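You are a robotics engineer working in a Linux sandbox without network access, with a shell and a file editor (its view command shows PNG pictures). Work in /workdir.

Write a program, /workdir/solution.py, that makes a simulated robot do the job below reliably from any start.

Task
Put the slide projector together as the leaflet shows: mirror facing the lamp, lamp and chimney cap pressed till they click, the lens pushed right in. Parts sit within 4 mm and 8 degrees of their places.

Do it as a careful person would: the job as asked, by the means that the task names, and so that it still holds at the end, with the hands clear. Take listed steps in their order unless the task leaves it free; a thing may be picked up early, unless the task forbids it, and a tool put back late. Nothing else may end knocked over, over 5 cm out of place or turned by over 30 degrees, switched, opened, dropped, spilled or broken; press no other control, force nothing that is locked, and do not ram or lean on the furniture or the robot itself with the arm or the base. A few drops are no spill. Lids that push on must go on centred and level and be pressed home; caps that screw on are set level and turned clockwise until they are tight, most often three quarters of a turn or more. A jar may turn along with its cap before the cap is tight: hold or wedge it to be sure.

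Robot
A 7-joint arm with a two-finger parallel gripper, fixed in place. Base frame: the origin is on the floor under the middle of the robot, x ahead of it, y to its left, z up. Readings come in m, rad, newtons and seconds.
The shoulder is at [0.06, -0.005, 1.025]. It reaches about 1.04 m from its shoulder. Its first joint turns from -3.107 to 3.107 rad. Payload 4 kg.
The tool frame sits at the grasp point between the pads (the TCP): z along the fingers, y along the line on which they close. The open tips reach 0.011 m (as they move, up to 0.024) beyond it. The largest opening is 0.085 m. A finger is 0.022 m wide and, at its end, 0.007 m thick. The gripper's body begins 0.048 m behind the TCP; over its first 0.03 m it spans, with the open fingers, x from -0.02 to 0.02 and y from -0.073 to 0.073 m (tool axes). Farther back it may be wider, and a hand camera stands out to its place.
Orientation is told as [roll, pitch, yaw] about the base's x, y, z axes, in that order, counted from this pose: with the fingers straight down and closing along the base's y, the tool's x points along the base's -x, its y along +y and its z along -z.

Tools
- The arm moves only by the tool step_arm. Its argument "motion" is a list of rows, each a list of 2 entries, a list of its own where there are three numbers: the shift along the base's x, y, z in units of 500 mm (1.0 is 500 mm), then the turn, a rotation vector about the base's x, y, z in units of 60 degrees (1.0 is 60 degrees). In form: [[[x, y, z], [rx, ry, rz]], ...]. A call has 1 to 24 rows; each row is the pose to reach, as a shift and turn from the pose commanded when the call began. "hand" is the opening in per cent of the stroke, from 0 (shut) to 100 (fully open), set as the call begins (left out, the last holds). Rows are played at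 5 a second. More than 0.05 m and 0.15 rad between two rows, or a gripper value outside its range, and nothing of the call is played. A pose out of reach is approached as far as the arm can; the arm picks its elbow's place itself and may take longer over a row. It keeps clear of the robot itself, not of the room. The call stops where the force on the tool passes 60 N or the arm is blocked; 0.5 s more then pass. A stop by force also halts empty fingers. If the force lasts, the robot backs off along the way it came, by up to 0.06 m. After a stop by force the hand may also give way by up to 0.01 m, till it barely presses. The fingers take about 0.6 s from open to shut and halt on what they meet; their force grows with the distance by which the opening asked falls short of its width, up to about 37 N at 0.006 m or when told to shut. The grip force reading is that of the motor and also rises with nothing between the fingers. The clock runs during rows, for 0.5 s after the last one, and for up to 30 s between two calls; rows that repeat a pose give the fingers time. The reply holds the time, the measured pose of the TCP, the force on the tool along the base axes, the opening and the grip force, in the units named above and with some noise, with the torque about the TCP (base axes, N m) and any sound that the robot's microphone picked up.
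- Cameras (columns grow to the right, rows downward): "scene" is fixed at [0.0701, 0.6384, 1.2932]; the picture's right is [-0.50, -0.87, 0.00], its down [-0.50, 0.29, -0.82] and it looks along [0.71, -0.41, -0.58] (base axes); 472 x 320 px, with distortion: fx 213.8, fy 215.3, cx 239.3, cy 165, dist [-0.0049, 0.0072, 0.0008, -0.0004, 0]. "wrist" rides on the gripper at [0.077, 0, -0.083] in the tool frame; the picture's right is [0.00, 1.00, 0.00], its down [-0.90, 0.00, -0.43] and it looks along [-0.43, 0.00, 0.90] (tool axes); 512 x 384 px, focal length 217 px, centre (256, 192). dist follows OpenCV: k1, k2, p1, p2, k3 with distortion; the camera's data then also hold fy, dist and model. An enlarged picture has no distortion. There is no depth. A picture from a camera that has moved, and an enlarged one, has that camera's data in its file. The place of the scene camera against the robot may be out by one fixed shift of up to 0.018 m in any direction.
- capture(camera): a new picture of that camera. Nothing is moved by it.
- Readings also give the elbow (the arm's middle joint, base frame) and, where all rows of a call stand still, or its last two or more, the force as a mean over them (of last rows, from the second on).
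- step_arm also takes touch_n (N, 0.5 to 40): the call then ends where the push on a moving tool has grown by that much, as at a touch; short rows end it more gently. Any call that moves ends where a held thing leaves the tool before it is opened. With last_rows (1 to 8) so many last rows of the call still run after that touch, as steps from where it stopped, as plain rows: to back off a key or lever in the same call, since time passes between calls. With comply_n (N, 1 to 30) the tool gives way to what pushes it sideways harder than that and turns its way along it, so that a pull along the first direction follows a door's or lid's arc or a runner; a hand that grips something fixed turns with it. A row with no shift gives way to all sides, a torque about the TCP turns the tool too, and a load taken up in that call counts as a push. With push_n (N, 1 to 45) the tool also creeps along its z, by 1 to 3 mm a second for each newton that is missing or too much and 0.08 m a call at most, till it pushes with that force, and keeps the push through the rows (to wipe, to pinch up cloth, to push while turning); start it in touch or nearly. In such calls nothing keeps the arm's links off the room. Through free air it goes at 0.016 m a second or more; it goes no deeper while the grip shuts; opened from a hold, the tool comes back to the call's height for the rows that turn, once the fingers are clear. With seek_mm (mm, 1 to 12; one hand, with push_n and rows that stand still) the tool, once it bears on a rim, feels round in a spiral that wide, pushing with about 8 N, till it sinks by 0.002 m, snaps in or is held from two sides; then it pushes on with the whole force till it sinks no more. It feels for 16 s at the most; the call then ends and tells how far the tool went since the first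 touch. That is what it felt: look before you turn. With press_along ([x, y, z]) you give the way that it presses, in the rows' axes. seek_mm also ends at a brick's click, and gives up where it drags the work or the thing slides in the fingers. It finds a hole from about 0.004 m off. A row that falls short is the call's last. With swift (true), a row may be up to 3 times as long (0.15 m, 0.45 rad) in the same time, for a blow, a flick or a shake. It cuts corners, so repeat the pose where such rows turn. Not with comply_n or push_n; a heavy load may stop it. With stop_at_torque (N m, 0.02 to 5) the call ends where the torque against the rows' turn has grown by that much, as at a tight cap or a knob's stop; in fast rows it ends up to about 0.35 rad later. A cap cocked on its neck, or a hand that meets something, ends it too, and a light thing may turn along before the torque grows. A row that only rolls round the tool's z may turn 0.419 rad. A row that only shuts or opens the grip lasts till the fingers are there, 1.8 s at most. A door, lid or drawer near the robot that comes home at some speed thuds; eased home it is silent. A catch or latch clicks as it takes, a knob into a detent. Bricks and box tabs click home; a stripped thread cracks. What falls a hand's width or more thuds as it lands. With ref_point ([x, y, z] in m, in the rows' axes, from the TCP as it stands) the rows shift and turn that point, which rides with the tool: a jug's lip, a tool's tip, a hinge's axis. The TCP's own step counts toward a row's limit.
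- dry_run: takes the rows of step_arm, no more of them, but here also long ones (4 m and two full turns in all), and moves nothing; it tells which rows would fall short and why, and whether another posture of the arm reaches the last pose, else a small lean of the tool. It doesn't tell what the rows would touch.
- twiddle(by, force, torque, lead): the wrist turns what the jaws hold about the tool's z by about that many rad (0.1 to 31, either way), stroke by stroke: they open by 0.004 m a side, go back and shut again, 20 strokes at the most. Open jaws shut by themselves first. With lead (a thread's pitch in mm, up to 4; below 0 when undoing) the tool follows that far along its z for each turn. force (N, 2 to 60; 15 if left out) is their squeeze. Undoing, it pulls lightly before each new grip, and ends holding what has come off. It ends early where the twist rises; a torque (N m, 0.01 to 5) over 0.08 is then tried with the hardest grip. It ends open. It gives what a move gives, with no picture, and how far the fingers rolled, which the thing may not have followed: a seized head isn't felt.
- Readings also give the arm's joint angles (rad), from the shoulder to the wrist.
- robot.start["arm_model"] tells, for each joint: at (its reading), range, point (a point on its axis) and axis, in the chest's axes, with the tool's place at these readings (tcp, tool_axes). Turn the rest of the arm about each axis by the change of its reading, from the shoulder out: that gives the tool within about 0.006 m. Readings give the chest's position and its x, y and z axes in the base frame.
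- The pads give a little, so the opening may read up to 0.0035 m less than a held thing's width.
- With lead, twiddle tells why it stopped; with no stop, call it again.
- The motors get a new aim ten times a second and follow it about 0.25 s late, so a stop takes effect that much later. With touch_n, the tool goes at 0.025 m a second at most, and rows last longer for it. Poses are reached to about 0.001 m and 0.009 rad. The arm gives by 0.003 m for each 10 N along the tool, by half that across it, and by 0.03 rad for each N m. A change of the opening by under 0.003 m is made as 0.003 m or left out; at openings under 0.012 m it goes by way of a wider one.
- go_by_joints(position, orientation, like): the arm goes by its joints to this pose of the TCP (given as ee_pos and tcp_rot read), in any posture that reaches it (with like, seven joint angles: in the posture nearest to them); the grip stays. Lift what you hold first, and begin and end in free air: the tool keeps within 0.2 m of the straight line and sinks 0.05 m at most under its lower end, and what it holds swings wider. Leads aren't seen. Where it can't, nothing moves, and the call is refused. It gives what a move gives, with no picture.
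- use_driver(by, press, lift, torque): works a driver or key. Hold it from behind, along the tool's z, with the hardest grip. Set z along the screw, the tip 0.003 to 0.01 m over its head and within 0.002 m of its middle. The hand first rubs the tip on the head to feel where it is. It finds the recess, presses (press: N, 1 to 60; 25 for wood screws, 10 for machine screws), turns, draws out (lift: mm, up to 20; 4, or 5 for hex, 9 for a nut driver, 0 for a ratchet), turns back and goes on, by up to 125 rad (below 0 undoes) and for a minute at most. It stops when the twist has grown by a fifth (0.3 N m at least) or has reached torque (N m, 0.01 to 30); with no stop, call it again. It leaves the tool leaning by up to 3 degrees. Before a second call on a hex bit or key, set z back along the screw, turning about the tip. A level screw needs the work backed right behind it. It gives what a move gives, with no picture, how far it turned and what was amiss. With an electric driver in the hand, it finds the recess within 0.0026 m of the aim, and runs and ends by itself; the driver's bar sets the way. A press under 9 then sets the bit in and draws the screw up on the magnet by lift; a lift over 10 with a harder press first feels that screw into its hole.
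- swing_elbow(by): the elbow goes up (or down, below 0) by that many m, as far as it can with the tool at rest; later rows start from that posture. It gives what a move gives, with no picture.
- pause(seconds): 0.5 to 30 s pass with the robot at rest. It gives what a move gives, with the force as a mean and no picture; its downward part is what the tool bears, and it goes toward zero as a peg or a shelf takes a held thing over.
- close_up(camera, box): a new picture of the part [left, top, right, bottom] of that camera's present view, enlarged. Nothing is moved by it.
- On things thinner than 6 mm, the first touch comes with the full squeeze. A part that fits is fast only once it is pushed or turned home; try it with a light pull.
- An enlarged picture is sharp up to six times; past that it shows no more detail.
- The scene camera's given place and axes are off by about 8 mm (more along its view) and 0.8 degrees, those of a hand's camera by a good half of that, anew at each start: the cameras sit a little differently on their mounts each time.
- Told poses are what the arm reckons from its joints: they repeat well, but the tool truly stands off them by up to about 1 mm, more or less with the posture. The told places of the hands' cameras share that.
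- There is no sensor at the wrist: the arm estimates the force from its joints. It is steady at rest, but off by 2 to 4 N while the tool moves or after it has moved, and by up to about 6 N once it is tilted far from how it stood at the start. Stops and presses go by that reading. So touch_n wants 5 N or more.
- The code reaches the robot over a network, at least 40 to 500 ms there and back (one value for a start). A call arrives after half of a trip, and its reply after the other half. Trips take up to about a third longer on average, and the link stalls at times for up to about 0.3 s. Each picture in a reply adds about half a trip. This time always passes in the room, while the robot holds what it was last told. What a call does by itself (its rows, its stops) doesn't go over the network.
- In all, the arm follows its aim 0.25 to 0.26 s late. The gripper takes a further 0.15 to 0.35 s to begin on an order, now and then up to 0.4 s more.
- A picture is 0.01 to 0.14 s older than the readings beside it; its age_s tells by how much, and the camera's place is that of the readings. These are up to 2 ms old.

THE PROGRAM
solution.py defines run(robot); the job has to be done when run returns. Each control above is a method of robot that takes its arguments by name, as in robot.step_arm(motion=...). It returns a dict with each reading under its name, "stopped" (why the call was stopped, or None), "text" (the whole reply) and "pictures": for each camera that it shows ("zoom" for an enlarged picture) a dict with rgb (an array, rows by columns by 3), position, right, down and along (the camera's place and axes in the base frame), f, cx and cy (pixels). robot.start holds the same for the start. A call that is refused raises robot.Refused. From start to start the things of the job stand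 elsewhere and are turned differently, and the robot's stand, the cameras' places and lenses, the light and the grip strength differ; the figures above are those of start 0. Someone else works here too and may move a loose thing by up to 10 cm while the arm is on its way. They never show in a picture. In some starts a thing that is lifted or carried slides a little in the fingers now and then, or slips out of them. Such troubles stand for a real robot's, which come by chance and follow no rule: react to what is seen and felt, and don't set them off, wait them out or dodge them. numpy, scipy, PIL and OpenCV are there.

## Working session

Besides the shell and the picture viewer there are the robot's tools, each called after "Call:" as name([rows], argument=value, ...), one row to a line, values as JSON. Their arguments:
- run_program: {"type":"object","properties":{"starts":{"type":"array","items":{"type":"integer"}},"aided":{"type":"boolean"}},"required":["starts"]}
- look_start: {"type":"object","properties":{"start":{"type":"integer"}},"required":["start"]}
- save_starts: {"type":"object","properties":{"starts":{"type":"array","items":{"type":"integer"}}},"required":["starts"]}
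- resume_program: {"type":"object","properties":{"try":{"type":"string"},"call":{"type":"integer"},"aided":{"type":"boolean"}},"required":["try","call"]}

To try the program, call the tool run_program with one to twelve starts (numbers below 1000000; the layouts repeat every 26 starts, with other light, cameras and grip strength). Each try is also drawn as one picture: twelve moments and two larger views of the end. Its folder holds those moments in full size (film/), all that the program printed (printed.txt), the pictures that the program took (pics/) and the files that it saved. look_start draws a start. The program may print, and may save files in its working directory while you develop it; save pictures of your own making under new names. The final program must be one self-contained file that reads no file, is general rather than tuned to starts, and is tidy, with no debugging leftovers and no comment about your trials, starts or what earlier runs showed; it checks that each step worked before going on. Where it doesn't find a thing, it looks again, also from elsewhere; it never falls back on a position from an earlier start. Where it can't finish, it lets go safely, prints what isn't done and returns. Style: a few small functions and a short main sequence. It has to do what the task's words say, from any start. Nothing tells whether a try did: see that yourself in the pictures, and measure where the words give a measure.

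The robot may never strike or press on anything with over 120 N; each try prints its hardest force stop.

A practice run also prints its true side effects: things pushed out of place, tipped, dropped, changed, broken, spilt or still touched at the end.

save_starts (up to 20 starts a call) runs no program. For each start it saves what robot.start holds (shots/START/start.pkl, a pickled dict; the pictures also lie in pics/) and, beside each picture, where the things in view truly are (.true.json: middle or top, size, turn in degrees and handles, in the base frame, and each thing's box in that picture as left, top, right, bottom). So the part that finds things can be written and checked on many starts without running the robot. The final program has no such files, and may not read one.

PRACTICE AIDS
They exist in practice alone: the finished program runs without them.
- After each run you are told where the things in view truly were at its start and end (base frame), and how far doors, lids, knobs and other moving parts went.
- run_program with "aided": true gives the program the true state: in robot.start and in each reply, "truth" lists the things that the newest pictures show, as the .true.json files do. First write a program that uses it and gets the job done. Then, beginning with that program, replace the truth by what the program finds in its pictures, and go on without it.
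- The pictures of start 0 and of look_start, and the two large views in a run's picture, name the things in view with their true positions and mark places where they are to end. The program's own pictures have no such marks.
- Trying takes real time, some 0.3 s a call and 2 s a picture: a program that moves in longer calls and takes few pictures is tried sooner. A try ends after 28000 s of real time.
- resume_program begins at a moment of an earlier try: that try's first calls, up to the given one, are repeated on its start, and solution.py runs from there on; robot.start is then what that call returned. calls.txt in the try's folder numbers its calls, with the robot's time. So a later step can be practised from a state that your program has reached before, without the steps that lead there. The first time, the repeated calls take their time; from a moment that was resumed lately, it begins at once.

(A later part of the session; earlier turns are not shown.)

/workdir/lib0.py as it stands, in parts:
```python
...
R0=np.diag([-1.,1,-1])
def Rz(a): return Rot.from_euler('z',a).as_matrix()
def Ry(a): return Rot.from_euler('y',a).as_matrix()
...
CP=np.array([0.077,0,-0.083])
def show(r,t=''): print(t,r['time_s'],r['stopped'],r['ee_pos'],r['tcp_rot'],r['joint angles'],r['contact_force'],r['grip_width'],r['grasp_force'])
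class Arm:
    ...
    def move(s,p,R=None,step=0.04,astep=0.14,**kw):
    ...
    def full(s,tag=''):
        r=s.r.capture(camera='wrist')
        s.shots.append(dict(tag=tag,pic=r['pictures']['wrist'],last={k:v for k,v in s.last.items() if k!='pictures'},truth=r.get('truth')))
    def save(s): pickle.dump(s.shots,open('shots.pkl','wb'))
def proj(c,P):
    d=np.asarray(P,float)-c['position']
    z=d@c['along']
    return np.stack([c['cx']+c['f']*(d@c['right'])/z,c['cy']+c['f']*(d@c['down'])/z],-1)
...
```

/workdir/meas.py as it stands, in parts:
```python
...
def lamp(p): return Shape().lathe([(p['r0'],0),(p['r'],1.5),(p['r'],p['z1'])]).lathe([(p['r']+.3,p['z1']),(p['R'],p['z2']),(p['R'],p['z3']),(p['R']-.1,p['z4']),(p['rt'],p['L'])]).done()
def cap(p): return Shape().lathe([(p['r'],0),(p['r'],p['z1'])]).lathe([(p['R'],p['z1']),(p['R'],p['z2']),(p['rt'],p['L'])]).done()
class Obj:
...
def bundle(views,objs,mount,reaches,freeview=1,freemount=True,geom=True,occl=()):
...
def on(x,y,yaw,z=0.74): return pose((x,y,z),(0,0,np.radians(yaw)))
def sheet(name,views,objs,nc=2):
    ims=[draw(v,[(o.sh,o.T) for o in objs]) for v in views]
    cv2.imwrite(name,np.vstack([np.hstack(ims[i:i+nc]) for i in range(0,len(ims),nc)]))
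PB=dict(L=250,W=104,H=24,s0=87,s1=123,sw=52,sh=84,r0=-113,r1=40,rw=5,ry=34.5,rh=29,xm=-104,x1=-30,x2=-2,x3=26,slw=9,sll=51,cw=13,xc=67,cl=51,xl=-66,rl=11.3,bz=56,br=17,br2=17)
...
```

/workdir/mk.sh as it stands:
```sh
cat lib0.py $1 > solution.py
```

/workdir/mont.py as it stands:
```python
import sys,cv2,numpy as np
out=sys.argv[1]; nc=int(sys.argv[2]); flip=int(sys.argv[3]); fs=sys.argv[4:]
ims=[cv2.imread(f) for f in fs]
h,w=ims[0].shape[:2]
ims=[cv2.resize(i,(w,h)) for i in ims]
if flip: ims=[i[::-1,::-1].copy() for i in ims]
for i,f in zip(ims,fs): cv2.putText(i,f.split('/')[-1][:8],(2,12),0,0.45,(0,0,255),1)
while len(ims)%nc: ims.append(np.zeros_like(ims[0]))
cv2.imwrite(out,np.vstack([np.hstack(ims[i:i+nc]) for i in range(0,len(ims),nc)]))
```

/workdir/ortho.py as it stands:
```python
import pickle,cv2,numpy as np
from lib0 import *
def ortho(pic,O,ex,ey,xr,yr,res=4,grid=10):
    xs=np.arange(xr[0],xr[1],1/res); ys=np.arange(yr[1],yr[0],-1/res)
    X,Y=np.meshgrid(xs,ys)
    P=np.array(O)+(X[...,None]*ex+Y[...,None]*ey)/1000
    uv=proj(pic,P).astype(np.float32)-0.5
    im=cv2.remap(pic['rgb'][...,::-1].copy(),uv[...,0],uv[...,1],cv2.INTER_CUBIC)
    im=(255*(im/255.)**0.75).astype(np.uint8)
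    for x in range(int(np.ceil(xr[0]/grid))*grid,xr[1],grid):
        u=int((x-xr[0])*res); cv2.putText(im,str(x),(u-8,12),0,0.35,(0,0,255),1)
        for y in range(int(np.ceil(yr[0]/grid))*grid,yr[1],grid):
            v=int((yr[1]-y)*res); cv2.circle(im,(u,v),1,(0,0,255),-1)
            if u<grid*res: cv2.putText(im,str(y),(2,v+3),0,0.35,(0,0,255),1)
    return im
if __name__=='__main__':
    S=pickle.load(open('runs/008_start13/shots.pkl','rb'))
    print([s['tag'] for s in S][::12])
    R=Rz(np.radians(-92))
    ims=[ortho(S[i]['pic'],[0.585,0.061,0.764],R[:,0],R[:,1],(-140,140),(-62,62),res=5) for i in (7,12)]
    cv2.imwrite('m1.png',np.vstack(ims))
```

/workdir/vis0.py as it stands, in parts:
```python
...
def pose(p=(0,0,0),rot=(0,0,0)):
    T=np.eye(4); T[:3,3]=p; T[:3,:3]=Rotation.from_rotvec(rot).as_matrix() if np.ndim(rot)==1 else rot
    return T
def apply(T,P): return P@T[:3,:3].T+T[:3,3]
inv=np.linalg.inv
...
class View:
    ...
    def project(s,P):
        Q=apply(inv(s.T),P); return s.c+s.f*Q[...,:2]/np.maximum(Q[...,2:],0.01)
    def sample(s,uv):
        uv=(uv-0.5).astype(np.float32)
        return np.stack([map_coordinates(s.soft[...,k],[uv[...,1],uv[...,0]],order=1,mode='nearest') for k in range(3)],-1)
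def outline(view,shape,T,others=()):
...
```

View /workdir/m1.png

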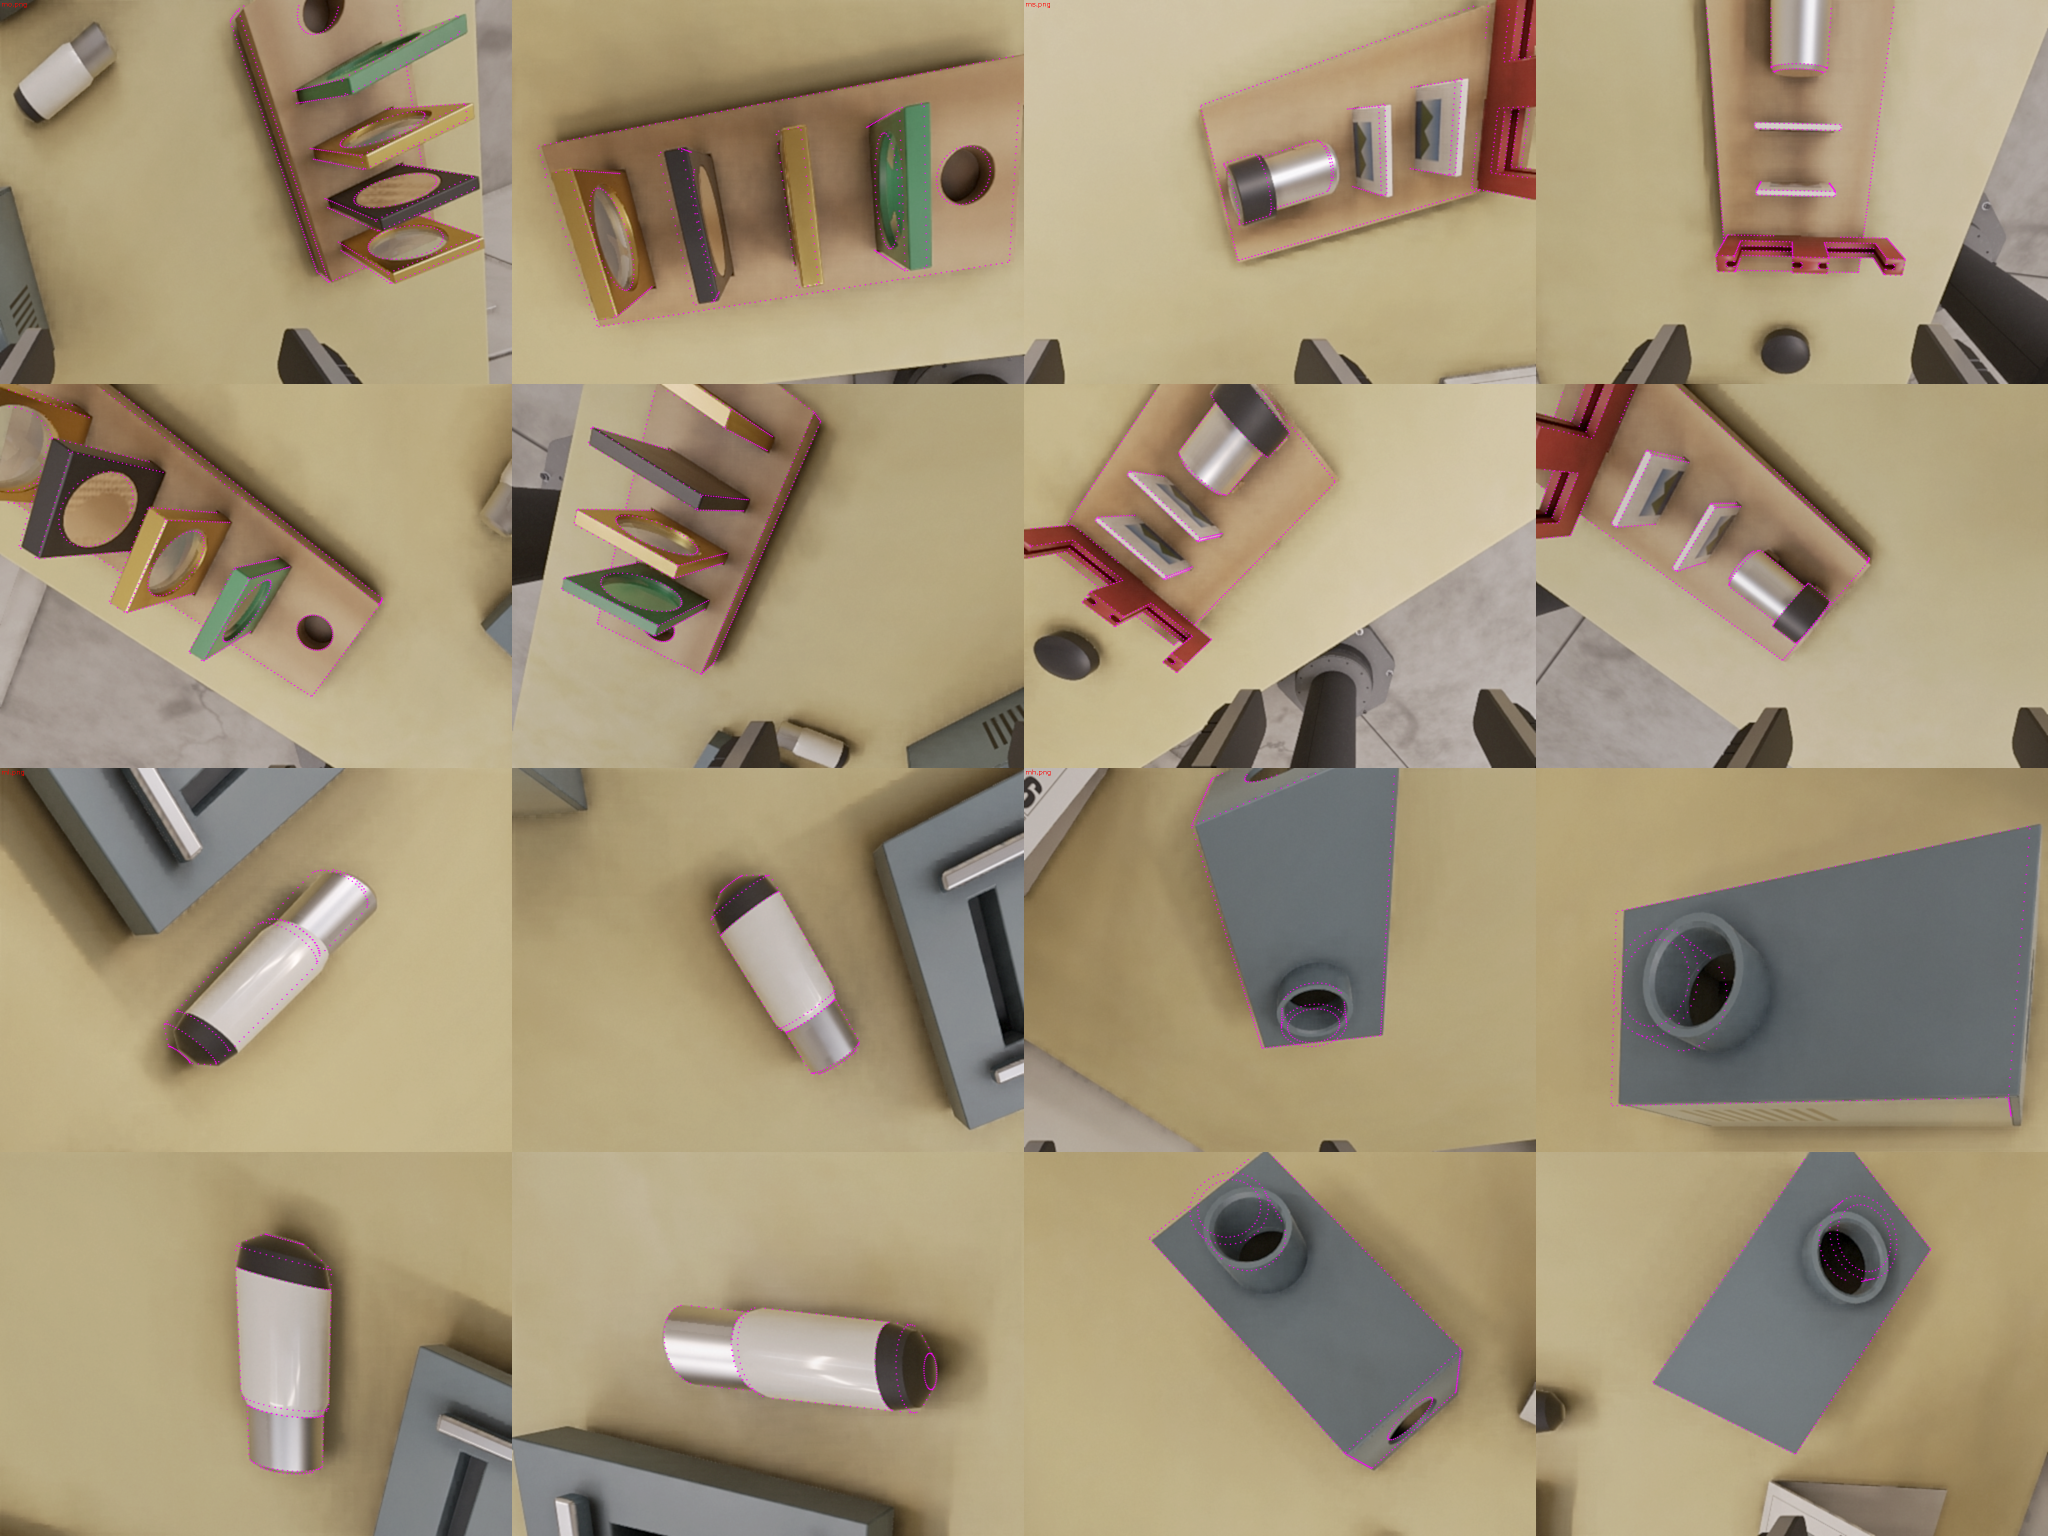

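```bash
cd /workdir; cat > meas5.py <<'E'
from meas import *
np.set_printoptions(precision=2,suppress=True,linewidth=160)
S=pickle.load(open('runs/008_start13/shots.pkl','rb'))
def shift(v,sh,T,R=40):
    i=outline(v,sh,T); P=apply(T,sh.edges[i,:3]); Tn=sh.edges[i,3:6]@T[:3,:3].T
    uv=v.project(P); t=v.project(P+1e-4*Tn)-uv; n=t[:,::-1]*[1,-1]/np.linalg.norm(t,axis=1)[:,None]
    g=np.stack(np.meshgrid(np.arange(-R,R+1),np.arange(-R,R+1)),-1).reshape(-1,2)
    sc=np.sqrt(np.linalg.norm(v.sample(g[:,None]+uv+n)-v.sample(g[:,None]+uv-n),axis=2)).mean(1)
    return g[sc.argmax()],P.mean(0)
L=lamp(dict(r0=9.5,r=11,z1=20,R=12.5,z2=23,z3=60,z4=66,rt=6,L=71)); TL=on(.617,.228,-83+90,.7525)@pose((-.0355,0,0),(0,np.pi/2,0))
C=cap(dict(r=15,z1=6,R=24,z2=17,rt=16,L=23)); TC=on(.510,-.132,0)
rows=[]
for k,s in enumerate(S[38:62]):
    v=View(s['pic']); d,P=shift(v,*((L,TL) if k<12 else (C,TC)))
    Q=apply(inv(v.T),P); q=Q[:2]/Q[2]
    e=d/v.f
    # world error on the plane
    ray=v.T[:3,:3]@np.r_[q+e,1]; X=v.T[:3,3]+ray*(P[2]-v.T[2,3])/ray[2]
    print(k,'q',q,'e mrad',e*1e3,'world',(X-P)[:2]*1e3,'yaw',s['last']['tcp_rot'],s['last']['joint angles'],v.f)
E
python meas5.py
```

```text
0 q [-0.64 -0.44] e mrad [13.37 -3.82] world [-2.43  1.46] yaw [-0.004, 0.0, 0.794] [0.876, 0.941, 0.63, 1.005, -0.51, 1.332, -2.688] 523.4
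1 q [ 0.66 -0.42] e mrad [38.57 -7.71] world [-5.86  4.01] yaw [0.0, -0.007, 0.78] [0.269, 1.316, 0.684, 0.044, -0.682, 1.787, -2.602] 518.5
2 q [-0.61 -0.39] e mrad [15.36 -8.53] world [-2.45 -2.78] yaw [0.003, 0.009, 1.989] [0.848, 0.597, 0.51, 1.662, -0.326, 0.972, -1.377] 586.0
3 q [ 0.58 -0.42] e mrad [40.08 -8.71] world [-5.99 -4.34] yaw [-0.009, -0.005, 1.99] [0.499, 1.316, 0.763, 0.044, -0.759, 1.785, -1.62] 573.9
4 q [ 0.  -0.4] e mrad [28.48 -9.49] world [-0.87 -5.66] yaw [-0.002, 0.002, 2.691] [0.834, 0.801, 0.689, 1.34, -0.517, 1.178, -0.552] 526.7
5 q [-0.65 -0.4 ] e mrad [20.33 -8.47] world [ 3.05 -3.47] yaw [0.002, 0.0, -2.756] [0.412, 0.742, 0.476, 1.368, -0.351, 1.115, 0.496] 590.2
6 q [ 0.65 -0.4 ] e mrad [40.45 -6.74] world [ 3.93 -6.5 ] yaw [0.002, 0.0, -2.756] [0.894, 0.747, 0.494, 1.365, -0.363, 1.121, 0.031] 593.3
7 q [-0.01 -0.4 ] e mrad [29.13 -3.64] world [ 5.54 -1.16] yaw [-0.002, 0.0, -1.89] [0.443, 0.742, 0.271, 1.318, -0.204, 1.11, 1.101] 549.3
8 q [-0.59 -0.38] e mrad [21.2  -1.51] world [4.03 1.24] yaw [0.004, 0.002, -1.335] [0.281, 1.321, 0.178, 0.04, -0.178, 1.777, 1.532] 660.4
9 q [ 0.61 -0.43] e mrad [42.83 -1.59] world [7.81 2.48] yaw [0.004, 0.0, -1.295] [0.377, 0.546, 0.15, 1.686, -0.098, 0.913, 1.658] 630.4
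10 q [-0.62 -0.37] e mrad [16.22  0.  ] world [0.4  3.15] yaw [0.0, -0.002, -0.124] [0.499, 1.332, -0.082, 0.023, 0.082, 1.785, 2.517] 616.4
11 q [ 0.66 -0.43] e mrad [33.17 -1.66] world [0.33 6.24] yaw [-0.002, 0.002, -0.098] [0.091, 0.873, -0.134, 1.042, 0.112, 1.236, 2.829] 603.0
12 q [-0.67 -0.42] e mrad [ 6.22 -3.11] world [-0.7   1.26] yaw [0.002, -0.003, 0.119] [-0.279, 0.665, -0.468, 1.555, 0.333, 1.0, 2.979] 964.8
13 q [ 0.66 -0.41] e mrad [40.86 -3.06] world [-1.43  7.52] yaw [-0.002, -0.002, 0.119] [-0.937, 1.18, -1.377, 1.18, 1.14, 1.55, 3.061] 979.0
14 q [-0.65 -0.4 ] e mrad [ 9.41 -9.41] world [-2.62 -1.04] yaw [0.0, 0.0, 1.314] [-0.412, 0.353, -0.379, 2.075, 0.188, 0.747, -1.913] 956.5
15 q [ 0.66 -0.41] e mrad [41.82 -4.18] world [-7.7   1.28] yaw [0.0, 0.0, 1.314] [-0.316, 0.853, -0.309, 1.126, 0.248, 1.199, -1.81] 956.5
16 q [ 0.  -0.4] e mrad [26.95 -3.51] world [-4.33 -2.74] yaw [-0.003, 0.0, 2.016] [-0.541, 0.539, -0.529, 1.808, 0.34, 0.883, -1.271] 853.5
17 q [-0.67 -0.4 ] e mrad [12.83 -2.14] world [-0.37 -2.56] yaw [0.003, 0.003, 2.854] [-1.117, 0.6, -0.775, 1.817, 0.518, 0.934, -0.176] 935.0
18 q [ 0.66 -0.41] e mrad [42.54 -3.19] world [-1.74 -7.78] yaw [0.0, -0.003, 2.853] [-0.476, 0.595, -0.745, 1.81, 0.492, 0.934, -0.773] 940.3
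19 q [-0.  -0.4] e mrad [27.64  0.  ] world [ 2.84 -4.41] yaw [0.002, 0.005, -2.568] [-1.035, 0.709, -1.0, 1.796, 0.691, 1.028, 0.339] 832.1
20 q [-0.67 -0.41] e mrad [10.17  1.13] world [ 1.66 -0.92] yaw [-0.002, -0.004, -1.969] [-0.829, 1.035, -1.025, 1.131, 0.848, 1.386, 1.094] 885.3
21 q [ 0.66 -0.41] e mrad [42.47  0.  ] world [ 7.45 -3.16] yaw [-0.002, -0.003, -1.97] [-1.272, 0.644, -1.227, 2.079, 0.757, 0.972, 0.803] 894.8
22 q [-0.66 -0.41] e mrad [8.5 0. ] world [1.13 1.17] yaw [0.0, 0.004, -0.766] [-0.6, 1.122, -1.237, 1.14, 1.023, 1.487, 1.937] 823.9
23 q [ 0.66 -0.41] e mrad [40.15 -1.22] world [5.12 5.61] yaw [0.0, 0.004, -0.766] [-1.239, 1.035, -1.349, 1.574, 1.021, 1.381, 2.155] 821.9
```

```bash
cd /workdir; cat >> meas5.py <<'E'
    rows.append((v,P,q+e,k//12))
from scipy.optimize import least_squares
for usef in (0,1):
  def res(x):
    M=pose(x[:3],x[3:6]); o=[]
    for v,P,q,k in rows:
        Q=apply(inv(v.told@M),P+np.r_[x[6+2*k:8+2*k],0]); o.append((Q[:2]/Q[2]*(1+usef*x[10])-q)*Q[2])
    return np.concatenate(o)*1e3
  r=least_squares(res,np.zeros(11),x_scale=1e-3); print(r.x*1e3,r.fun.std()); print(r.fun.reshape(-1,2).T)
E
python meas5.py | tail -6
```

```text
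[  -4.78  -22.64   -3.64 -113.31   -0.85   -0.09    0.53   -0.52   -0.08   -0.47    0.  ] 0.42610323904302727
[[-1.14 -0.15 -0.6  -0.17 -0.18 -0.76  0.62  0.06 -0.48 -0.27 -0.45  0.98  0.7  -0.49  0.62 -0.1   0.24  0.56  0.22  0.15  0.81 -0.35  0.5  -0.32]
 [-0.32  0.61  0.08  0.06  0.3   0.43  0.04  0.2   0.12 -0.04 -0.2   0.06 -0.11 -0.19  0.68 -0.34 -0.06 -0.24 -0.13  0.02 -0.25 -0.15 -0.42 -0.14]]
[  -4.9   -14.53   47.14  -96.39    0.28   -0.57    0.56   -0.45   -0.08   -0.44 -265.89] 0.32247647307388494
[[-0.99 -0.08 -0.19 -0.13 -0.23 -0.38 -0.02  0.    0.2  -0.34  0.31  0.77  0.07 -0.29  0.32  0.06  0.15  0.2   0.27  0.07  0.25 -0.16  0.25 -0.11]
 [-0.33  0.5   0.32  0.06  0.31  0.44  0.29  0.25  0.45  0.08  0.28  0.07 -0.4  -0.16  0.43 -0.3  -0.38 -0.3  -0.16 -0.26 -0.43 -0.17 -0.41 -0.18]]
```

```bash
cd /workdir; cat > meas6.py <<'E'
from meas import *
S=pickle.load(open('runs/008_start13/shots.pkl','rb'))
V=[View(s['pic']) for s in S]
m=pose((-.0048,.001,.0043),np.radians([.25,0,0]))
RR=[4,3,3,2,2,2,1.5,1.5,1.5,1,1,1,1,1,.7,.7,.7,.7]
PB.update(xm=-100,x1=-29.3,x2=-1,x3=27.3,xc=67.6,s1=125,bz=54,H=24,r0=-112,rw=5.5,ry=34,rh=30)
G={}
G['b']=[Obj('base',base,PB,on(.585,.061,-91.7),sig=(3,3,.05,.02,.02,2))],V[2:14]
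PP=dict(T=8,W=50,H=71,z=48,r=19)
O=[Obj('ob',oblock,dict(L=200,W=80,H=20,x=78,r=11.3),on(.463,.346,-88))]
for n,x,y,f in (('c1',.461,.418,plate),('m',.462,.380,mirror),('c2',.464,.342,plate),('f',.465,.304,plate)):
    O.append(Obj(n,f,PP,on(x,y,-88,.744),sig=(3,3,.05,.5,1,2)))
G['o']=O,V[14:26]
O=[Obj('sb',sblock,dict(L=200,W=110,H=20),on(.526,-.322,-84))]
O.append(Obj('car',carrier,dict(T=12,L=126,z0=16,z1=28,H=58,pw=12,cw=24,ty=0,g=4,g0=5.5,g1=57),on(.507,-.249,-84,.744),sig=(3,3,.05,.5,1,2),fixed=['ty']))
for n,x,y in (('s1',.523,-.293),('s2',.527,-.331)): O.append(Obj(n,slide,dict(T=3,W=50,H=50),on(x,y,-84,.744),sig=(3,3,.05,.5,1,2)))
O.append(Obj('lens',lens,dict(r0=14.5,r=16,ch=2,z1=39,R=20,L=58),on(.533,-.388,-84,.781)@pose((-.029,0,0),(0,np.pi/2,0)),sig=(3,3,1,.5,1,2)))
G['s']=O,V[26:38]
G['l']=[Obj('lamp',lamp,dict(r0=9.5,r=11,z1=20,R=12.5,z2=23,z3=60,z4=66,rt=6,L=71),on(.617,.228,-83+90,.7525)@pose((-.0355,0,0),(0,np.pi/2,0)),sig=(3,3,.5,1,1,20))],V[38:50]
G['c']=[Obj('cap',cap,dict(r=15,z1=6,R=24,z2=17,rt=16,L=23),on(.510,-.132,0))],V[50:62]
G['h']=[Obj('hood',hood,dict(L=159,W=80,H=70,R=19,r=15,x=-37,top=90,bz=30,br=18),on(.763,.326,-112))],V[62:74]
A=[];W=[]
for O,vs in G.values():
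    A+=O; W+=vs
    for v in vs: v.see=[o.name for o in O]
m=bundle(W,A,m,RR,freeview=1.5)
pickle.dump(m,open('mount13.pkl','wb'))
for k,(O,vs) in G.items(): sheet(f'm{k}.png',[vs[i] for i in (1,4,5,8)],O)
E
time python meas6.py;  python mont.py m1.png 2 0 mo.png ms.png ml.png mh.png; python -c "
import cv2;cv2.imwrite('m1.png',cv2.resize(cv2.imread('m1.png'),None,fx=.5,fy=.5,interpolation=cv2.INTER_AREA))"
```

```text
mount [-4.52  0.15  4.31] [ 0.24 -0.2  -0.03] f -0.0010975388728941497 view rms [0.15 0.16 0.14 0.19 0.21 0.24]
base [584.67  60.57 740.02] [  0.     0.01 -91.8 ] med 0.18 {'L': 250.23, 'W': 103.79, 'H': 22.39, 's0': 85.47, 's1': 124.66, 'sw': 51.13, 'sh': 82.59, 'r0': -112.17, 'r1': 38.95, 'rw': 5.69, 'ry': 33.65, 'rh': 28.68, 'xm': -100.22, 'x1': -30.08, 'x2': -1.99, 'x3': 26.09, 'slw': 8.88, 'sll': 50.87, 'cw': 13.09, 'xc': 66.19, 'cl': 51.25, 'xl': -66.2, 'rl': 11.27, 'bz': 52.73, 'br': 16.63, 'br2': 17.0}
ob [463.38 345.24 740.  ] [  0.    -0.   -88.25] med 0.12 {'L': 199.14, 'W': 79.66, 'H': 19.64, 'x': 77.82, 'r': 11.39}
c1 [461.27 417.43 744.  ] [  0.01   0.04 -88.32] med 0.17 {'T': 7.81, 'W': 49.15, 'H': 70.03, 'z': 45.99, 'r': 20.18}
m [462.41 379.37 744.  ] [  0.03  -0.02 -88.23] med 0.16 {'T': 7.67, 'W': 49.3, 'H': 70.19, 'z': 45.7, 'r': 20.04}
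c2 [463.61 341.41 744.  ] [  0.01  -0.   -88.29] med 0.19 {'T': 7.79, 'W': 49.03, 'H': 70.33, 'z': 45.9, 'r': 20.2}
f [464.68 303.39 744.  ] [ -0.14  -0.02 -88.39] med 0.16 {'T': 7.47, 'W': 49.41, 'H': 70.41, 'z': 45.64, 'r': 20.16}
sb [ 526.2  -322.45  740.  ] [ -0.     0.   -84.02] med 0.1 {'L': 199.87, 'W': 110.13, 'H': 19.41}
car [ 507.46 -248.9   744.  ] [  0.02   0.18 -84.06] med 0.16 {'T': 11.89, 'L': 125.11, 'z0': 16.02, 'z1': 28.54, 'H': 57.33, 'pw': 12.51, 'cw': 24.05, 'ty': 0.0, 'g': 3.7, 'g0': 5.45, 'g1': 56.64}
s1 [ 523.06 -292.96  744.  ] [ -0.06   0.95 -83.99] med 0.12 {'T': 3.06, 'W': 49.57, 'H': 49.43}
s2 [ 527.1  -330.73  744.  ] [  0.03   0.96 -84.02] med 0.12 {'T': 3.09, 'W': 49.6, 'H': 49.45}
lens [ 530.08 -359.2   780.17] [144.89  89.9   60.81] med 0.13 {'r0': 14.15, 'r': 16.03, 'ch': 1.98, 'z1': 38.17, 'R': 19.65, 'L': 57.28}
lamp [582.47 223.01 752.13] [104.62  89.84 111.98] med 0.09 {'r0': 9.52, 'r': 11.0, 'z1': 19.99, 'R': 12.55, 'z2': 23.05, 'z3': 60.13, 'z4': 65.8, 'rt': 4.87, 'L': 71.03}
cap [ 510.02 -132.47  740.  ] [0.   0.   0.56] med 0.06 {'r': 15.0, 'z1': 7.42, 'R': 23.87, 'z2': 18.44, 'rt': 16.0, 'L': 23.0}
hood [762.61 324.65 739.99] [   0.     -0.01 -112.22] med 0.12 {'L': 158.23, 'W': 79.73, 'H': 69.19, 'R': 19.08, 'r': 14.63, 'x': -36.8, 'top': 88.9, 'bz': 29.76, 'br': 19.77}
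real	0m15.461s
user	0m29.280s
sys	0m0.272s
```

View /workdir/m1.png

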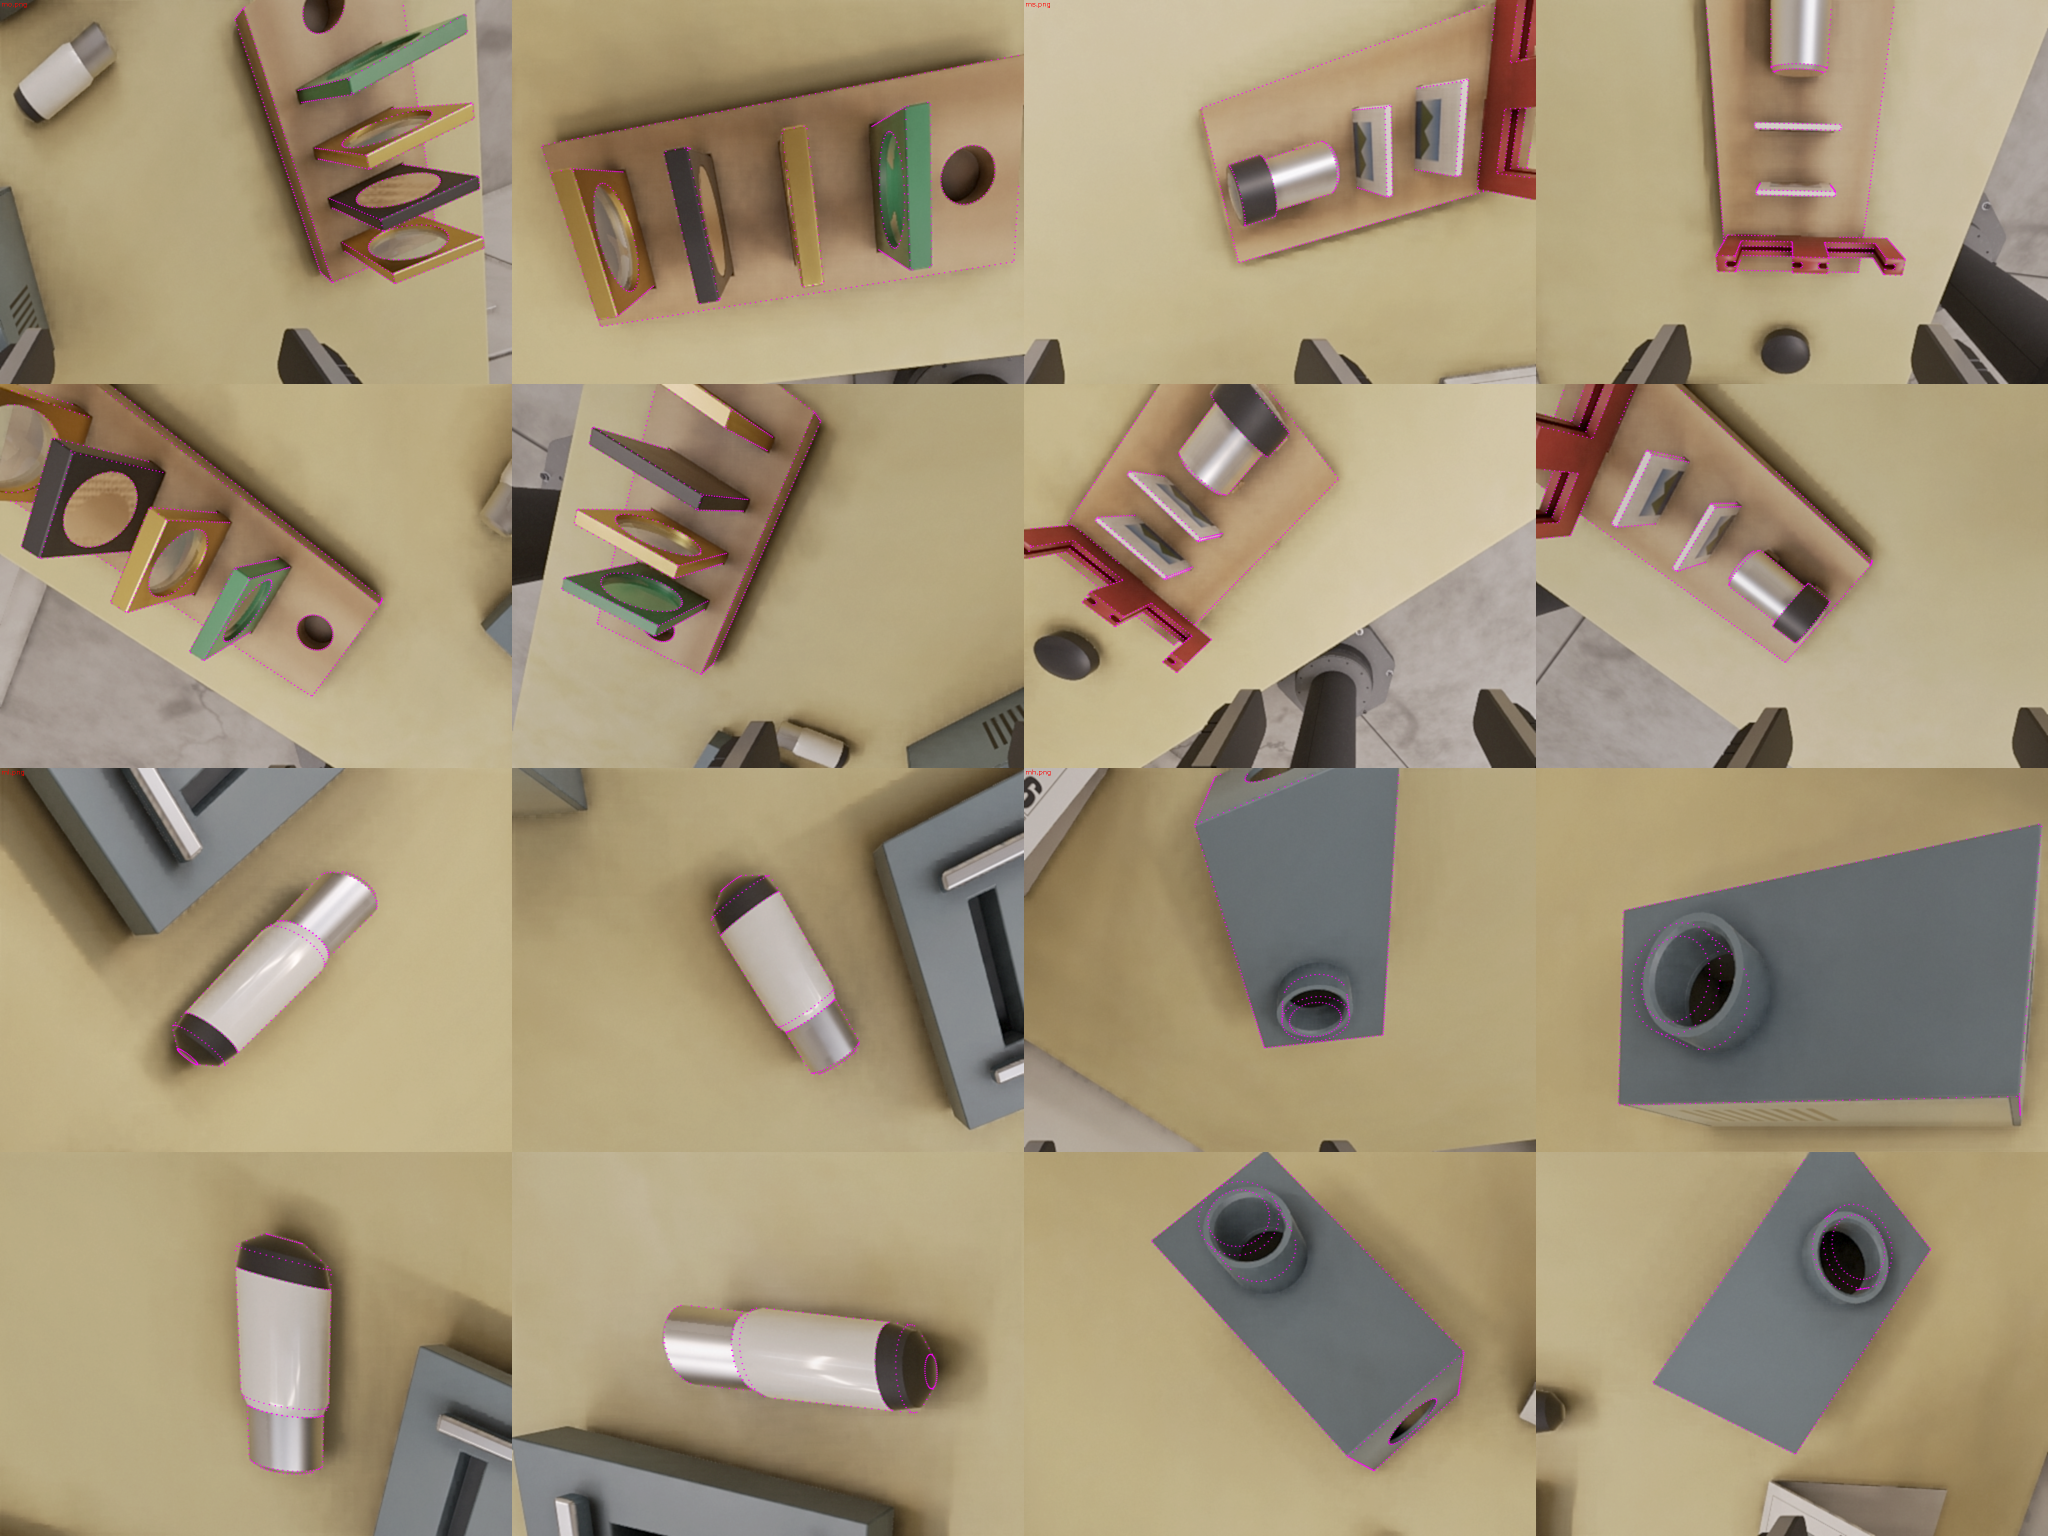

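```bash
cd /workdir; cat > e1.py <<'E'
def run(robot):
    a=Arm(robot)
    sc=robot.start['pictures']['scene']
    def z(box,cam='wrist',tag=''):
        r=robot.close_up(camera=cam,box=[int(b) for b in box])
        a.shots.append(dict(tag=tag,pic=r['pictures']['zoom'],last={k:v for k,v in a.last.items() if k!='pictures'}))
    a.move([0.5,-0.02,1.0],Rz(np.pi)@R0)
    a.move([0.66,-0.25,0.85],Rz(np.pi/2+0.6)@R0)
    for h in (100,65,40,15,0):
        a.last=robot.step_arm(motion=[[[0,0,0],[0,0,0]]]*6,hand=h); show(a.last,h)
        z([86,129,426,384],tag='fingers')
    a.move([0.55,-0.25,1.0])
    P=sc['position']+0.30*sc['along']; P[2]=1.12
    yaw=np.arctan2(sc['along'][1],sc['along'][0]); print(P,yaw)
    for dy,h in ((np.pi,15),(np.pi,100),(np.pi/2,60)):
        show(a.move(P,Rz(yaw+dy)@R0,hand=h)); a.last=robot.pause(seconds=1)
        u,v=proj(sc,P+[0,0,0.07]); v=max(0,v-85)
        z([u-125,v,u+125,v+170],'scene','side')
        u,v=proj(sc,P+[0,0,0.01])
        z([u-59,v-40,u+59,v+40],'scene','side')
    a.move([0.5,-0.2,1.1],Rz(np.pi)@R0)
    for y in (-0.25,0,0.25):
        R=Rz(np.arctan2(y,0.6))@Ry(-0.45)@Rz(np.pi)@R0
        show(a.move(np.array([0.55,y,1.27])-R@CP,R,hand=100)); a.full('survey')
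    a.save()
E
sh mk.sh e1.py
```

```text
(no output)
```

Call:
run_program(starts=[13])

```text
start 13: the program ran to its end; ended at 49 s after 33 calls; force stops 0; side effects: none; picture: runs/010_start13/film.png
truly, at the start (base frame, m): projector base middle [0.585, 0.061, 0.782], turned -92.0 degrees; lamp mirror middle [0.462, 0.38, 0.779], turned -88.0 degrees; condenser lens middle [0.461, 0.418, 0.779], turned -88.0 degrees; heat filter middle [0.465, 0.304, 0.779], turned -88.0 degrees; condenser lens middle [0.464, 0.342, 0.779], turned -88.0 degrees; lamp hood middle [0.763, 0.326, 0.785], turned -112.0 degrees; slide carrier middle [0.507, -0.249, 0.773], turned -84.0 degrees; mountain slide middle [0.523, -0.293, 0.769], turned -84.0 degrees; mountain slide middle [0.527, -0.331, 0.769], turned -84.0 degrees; projection lens middle [0.533, -0.388, 0.781], turned -84.0 degrees; projector lamp middle [0.617, 0.228, 0.753], turned -83.0 degrees; chimney cap middle [0.51, -0.132, 0.751], turned 87.0 degrees; optics block middle [0.463, 0.346, 0.75], turned -88.0 degrees
truly, at the end (base frame, m): projector base middle [0.585, 0.061, 0.782], turned -92.0 degrees; lamp mirror middle [0.462, 0.38, 0.779], turned -88.0 degrees; condenser lens middle [0.461, 0.418, 0.779], turned -88.0 degrees; heat filter middle [0.465, 0.304, 0.779], turned -88.0 degrees; condenser lens middle [0.464, 0.342, 0.779], turned -88.0 degrees; lamp hood middle [0.763, 0.326, 0.785], turned -112.0 degrees; slide carrier middle [0.507, -0.249, 0.773], turned -84.0 degrees; mountain slide middle [0.523, -0.293, 0.769], turned -84.0 degrees; mountain slide middle [0.527, -0.331, 0.769], turned -84.0 degrees; projection lens middle [0.533, -0.388, 0.781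], turned -84.0 degrees; projector lamp middle [0.617, 0.228, 0.753], turned -83.0 degrees; chimney cap middle [0.51, -0.132, 0.751], turned 87.0 degrees; optics block middle [0.463, 0.346, 0.75], turned -88.0 degrees
100 10.5 None [0.6601, -0.2496, 0.8494] [-0.002, 0.002, 2.175] [-0.223, 1.004, 0.457, 0.92, -0.4, 1.288, -0.368] [0.4, 0.6, 0.2] 0.0853 0.1
65 13.2 None [0.6601, -0.2496, 0.8493] [-0.002, 0.002, 2.175] [-0.223, 1.005, 0.457, 0.92, -0.4, 1.288, -0.368] [0.4, 0.6, 0.2] 0.0551 0.0
40 15.9 None [0.6601, -0.2496, 0.8493] [-0.002, 0.002, 2.175] [-0.223, 1.005, 0.457, 0.92, -0.4, 1.288, -0.368] [0.2, 0.6, 0.3] 0.0341 0.2
15 18.7 None [0.6601, -0.2496, 0.8493] [-0.002, 0.002, 2.175] [-0.223, 1.005, 0.457, 0.92, -0.4, 1.288, -0.368] [0.3, 0.7, 0.1] 0.0133 0.0
0 21.4 None [0.6601, -0.2496, 0.8493] [-0.002, 0.002, 2.175] [-0.223, 1.005, 0.457, 0.92, -0.4, 1.288, -0.368] [0.4, 0.6, 0.2] 0.0 27.0
[ 0.44155 -0.34929  1.12   ] 0.5972172089353018
 26.8 None [0.442, -0.35, 1.1197] [0.005, -0.005, -2.548] [-0.637, 0.506, 0.208, 0.953, -0.096, 1.686, 1.401] [1.5, 1.3, 1.1] 0.0127 0.0
 30.7 None [0.4421, -0.3495, 1.1198] [-0.004, 0.004, -2.544] [-0.646, 0.511, 0.204, 0.942, -0.105, 1.698, 1.408] [0.0, 1.0, 2.0] 0.0853 0.0
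 36.3 None [0.4417, -0.3495, 1.1197] [0.002, -0.005, 2.166] [-0.478, 0.536, 0.552, 0.951, -0.272, 1.723, -0.051] [0.7, 1.1, -1.1] 0.0512 0.2
 43.0 None [0.5196, -0.2372, 1.1614] [0.002, 0.45, 2.75] [-0.213, 0.162, 0.367, 1.417, -0.145, 1.129, 0.202] [-0.3, 2.8, -1.2] 0.0853 0.1
 46.0 None [0.5173, -0.0013, 1.161] [-0.006, 0.453, 3.14] [0.089, 0.014, 0.105, 1.576, -0.014, 1.096, 0.017] [-1.5, 0.6, 1.3] 0.0853 0.1
 48.4 None [0.5191, 0.2377, 1.1625] [0.007, 0.447, -2.746] [0.391, 0.173, -0.147, 1.393, 0.099, 1.138, -0.157] [-1.5, 2.2, 1.8] 0.0853 0.0
```

```bash
cd /workdir; ls; cat > grip0.py <<'E'
from meas import *
from ortho import ortho
import lib0
S=pickle.load(open('runs/010_start13/shots.pkl','rb'))
print([s['tag'] for s in S])
ims=[]
for i,ax in ((5,1),(7,1),(9,0)):
    s=S[i]; p,R=lib0.pose(s['last'])
    ims.append(ortho(s['pic'],p,R[:,ax],-R[:,2],(-105,105),(-40,190),res=3))
cv2.imwrite('m1.png',np.hstack(ims))
ims=[s['pic']['rgb'][...,::-1] for s in S if s['tag'] in('fingers','survey')]
cv2.imwrite('m2.png',np.vstack([np.hstack(ims[:4]),np.hstack(ims[4:8])]))
E
python grip0.py
```

```text
e1.py
lib0.py
m1.png
m2.png
mb.png
mc.png
meas.py
meas2.py
meas3.py
meas4.py
meas5.py
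meas6.py
mh.png
mk.sh
ml.png
mo.png
mont.py
mount13.pkl
ms.png
ortho.py
pics
runs
shots
solution.py
start0
tab.py
tab2.py
vis0.py
['fingers', 'fingers', 'fingers', 'fingers', 'fingers', 'side', 'side', 'side', 'side', 'side', 'side', 'survey', 'survey', 'survey']
```

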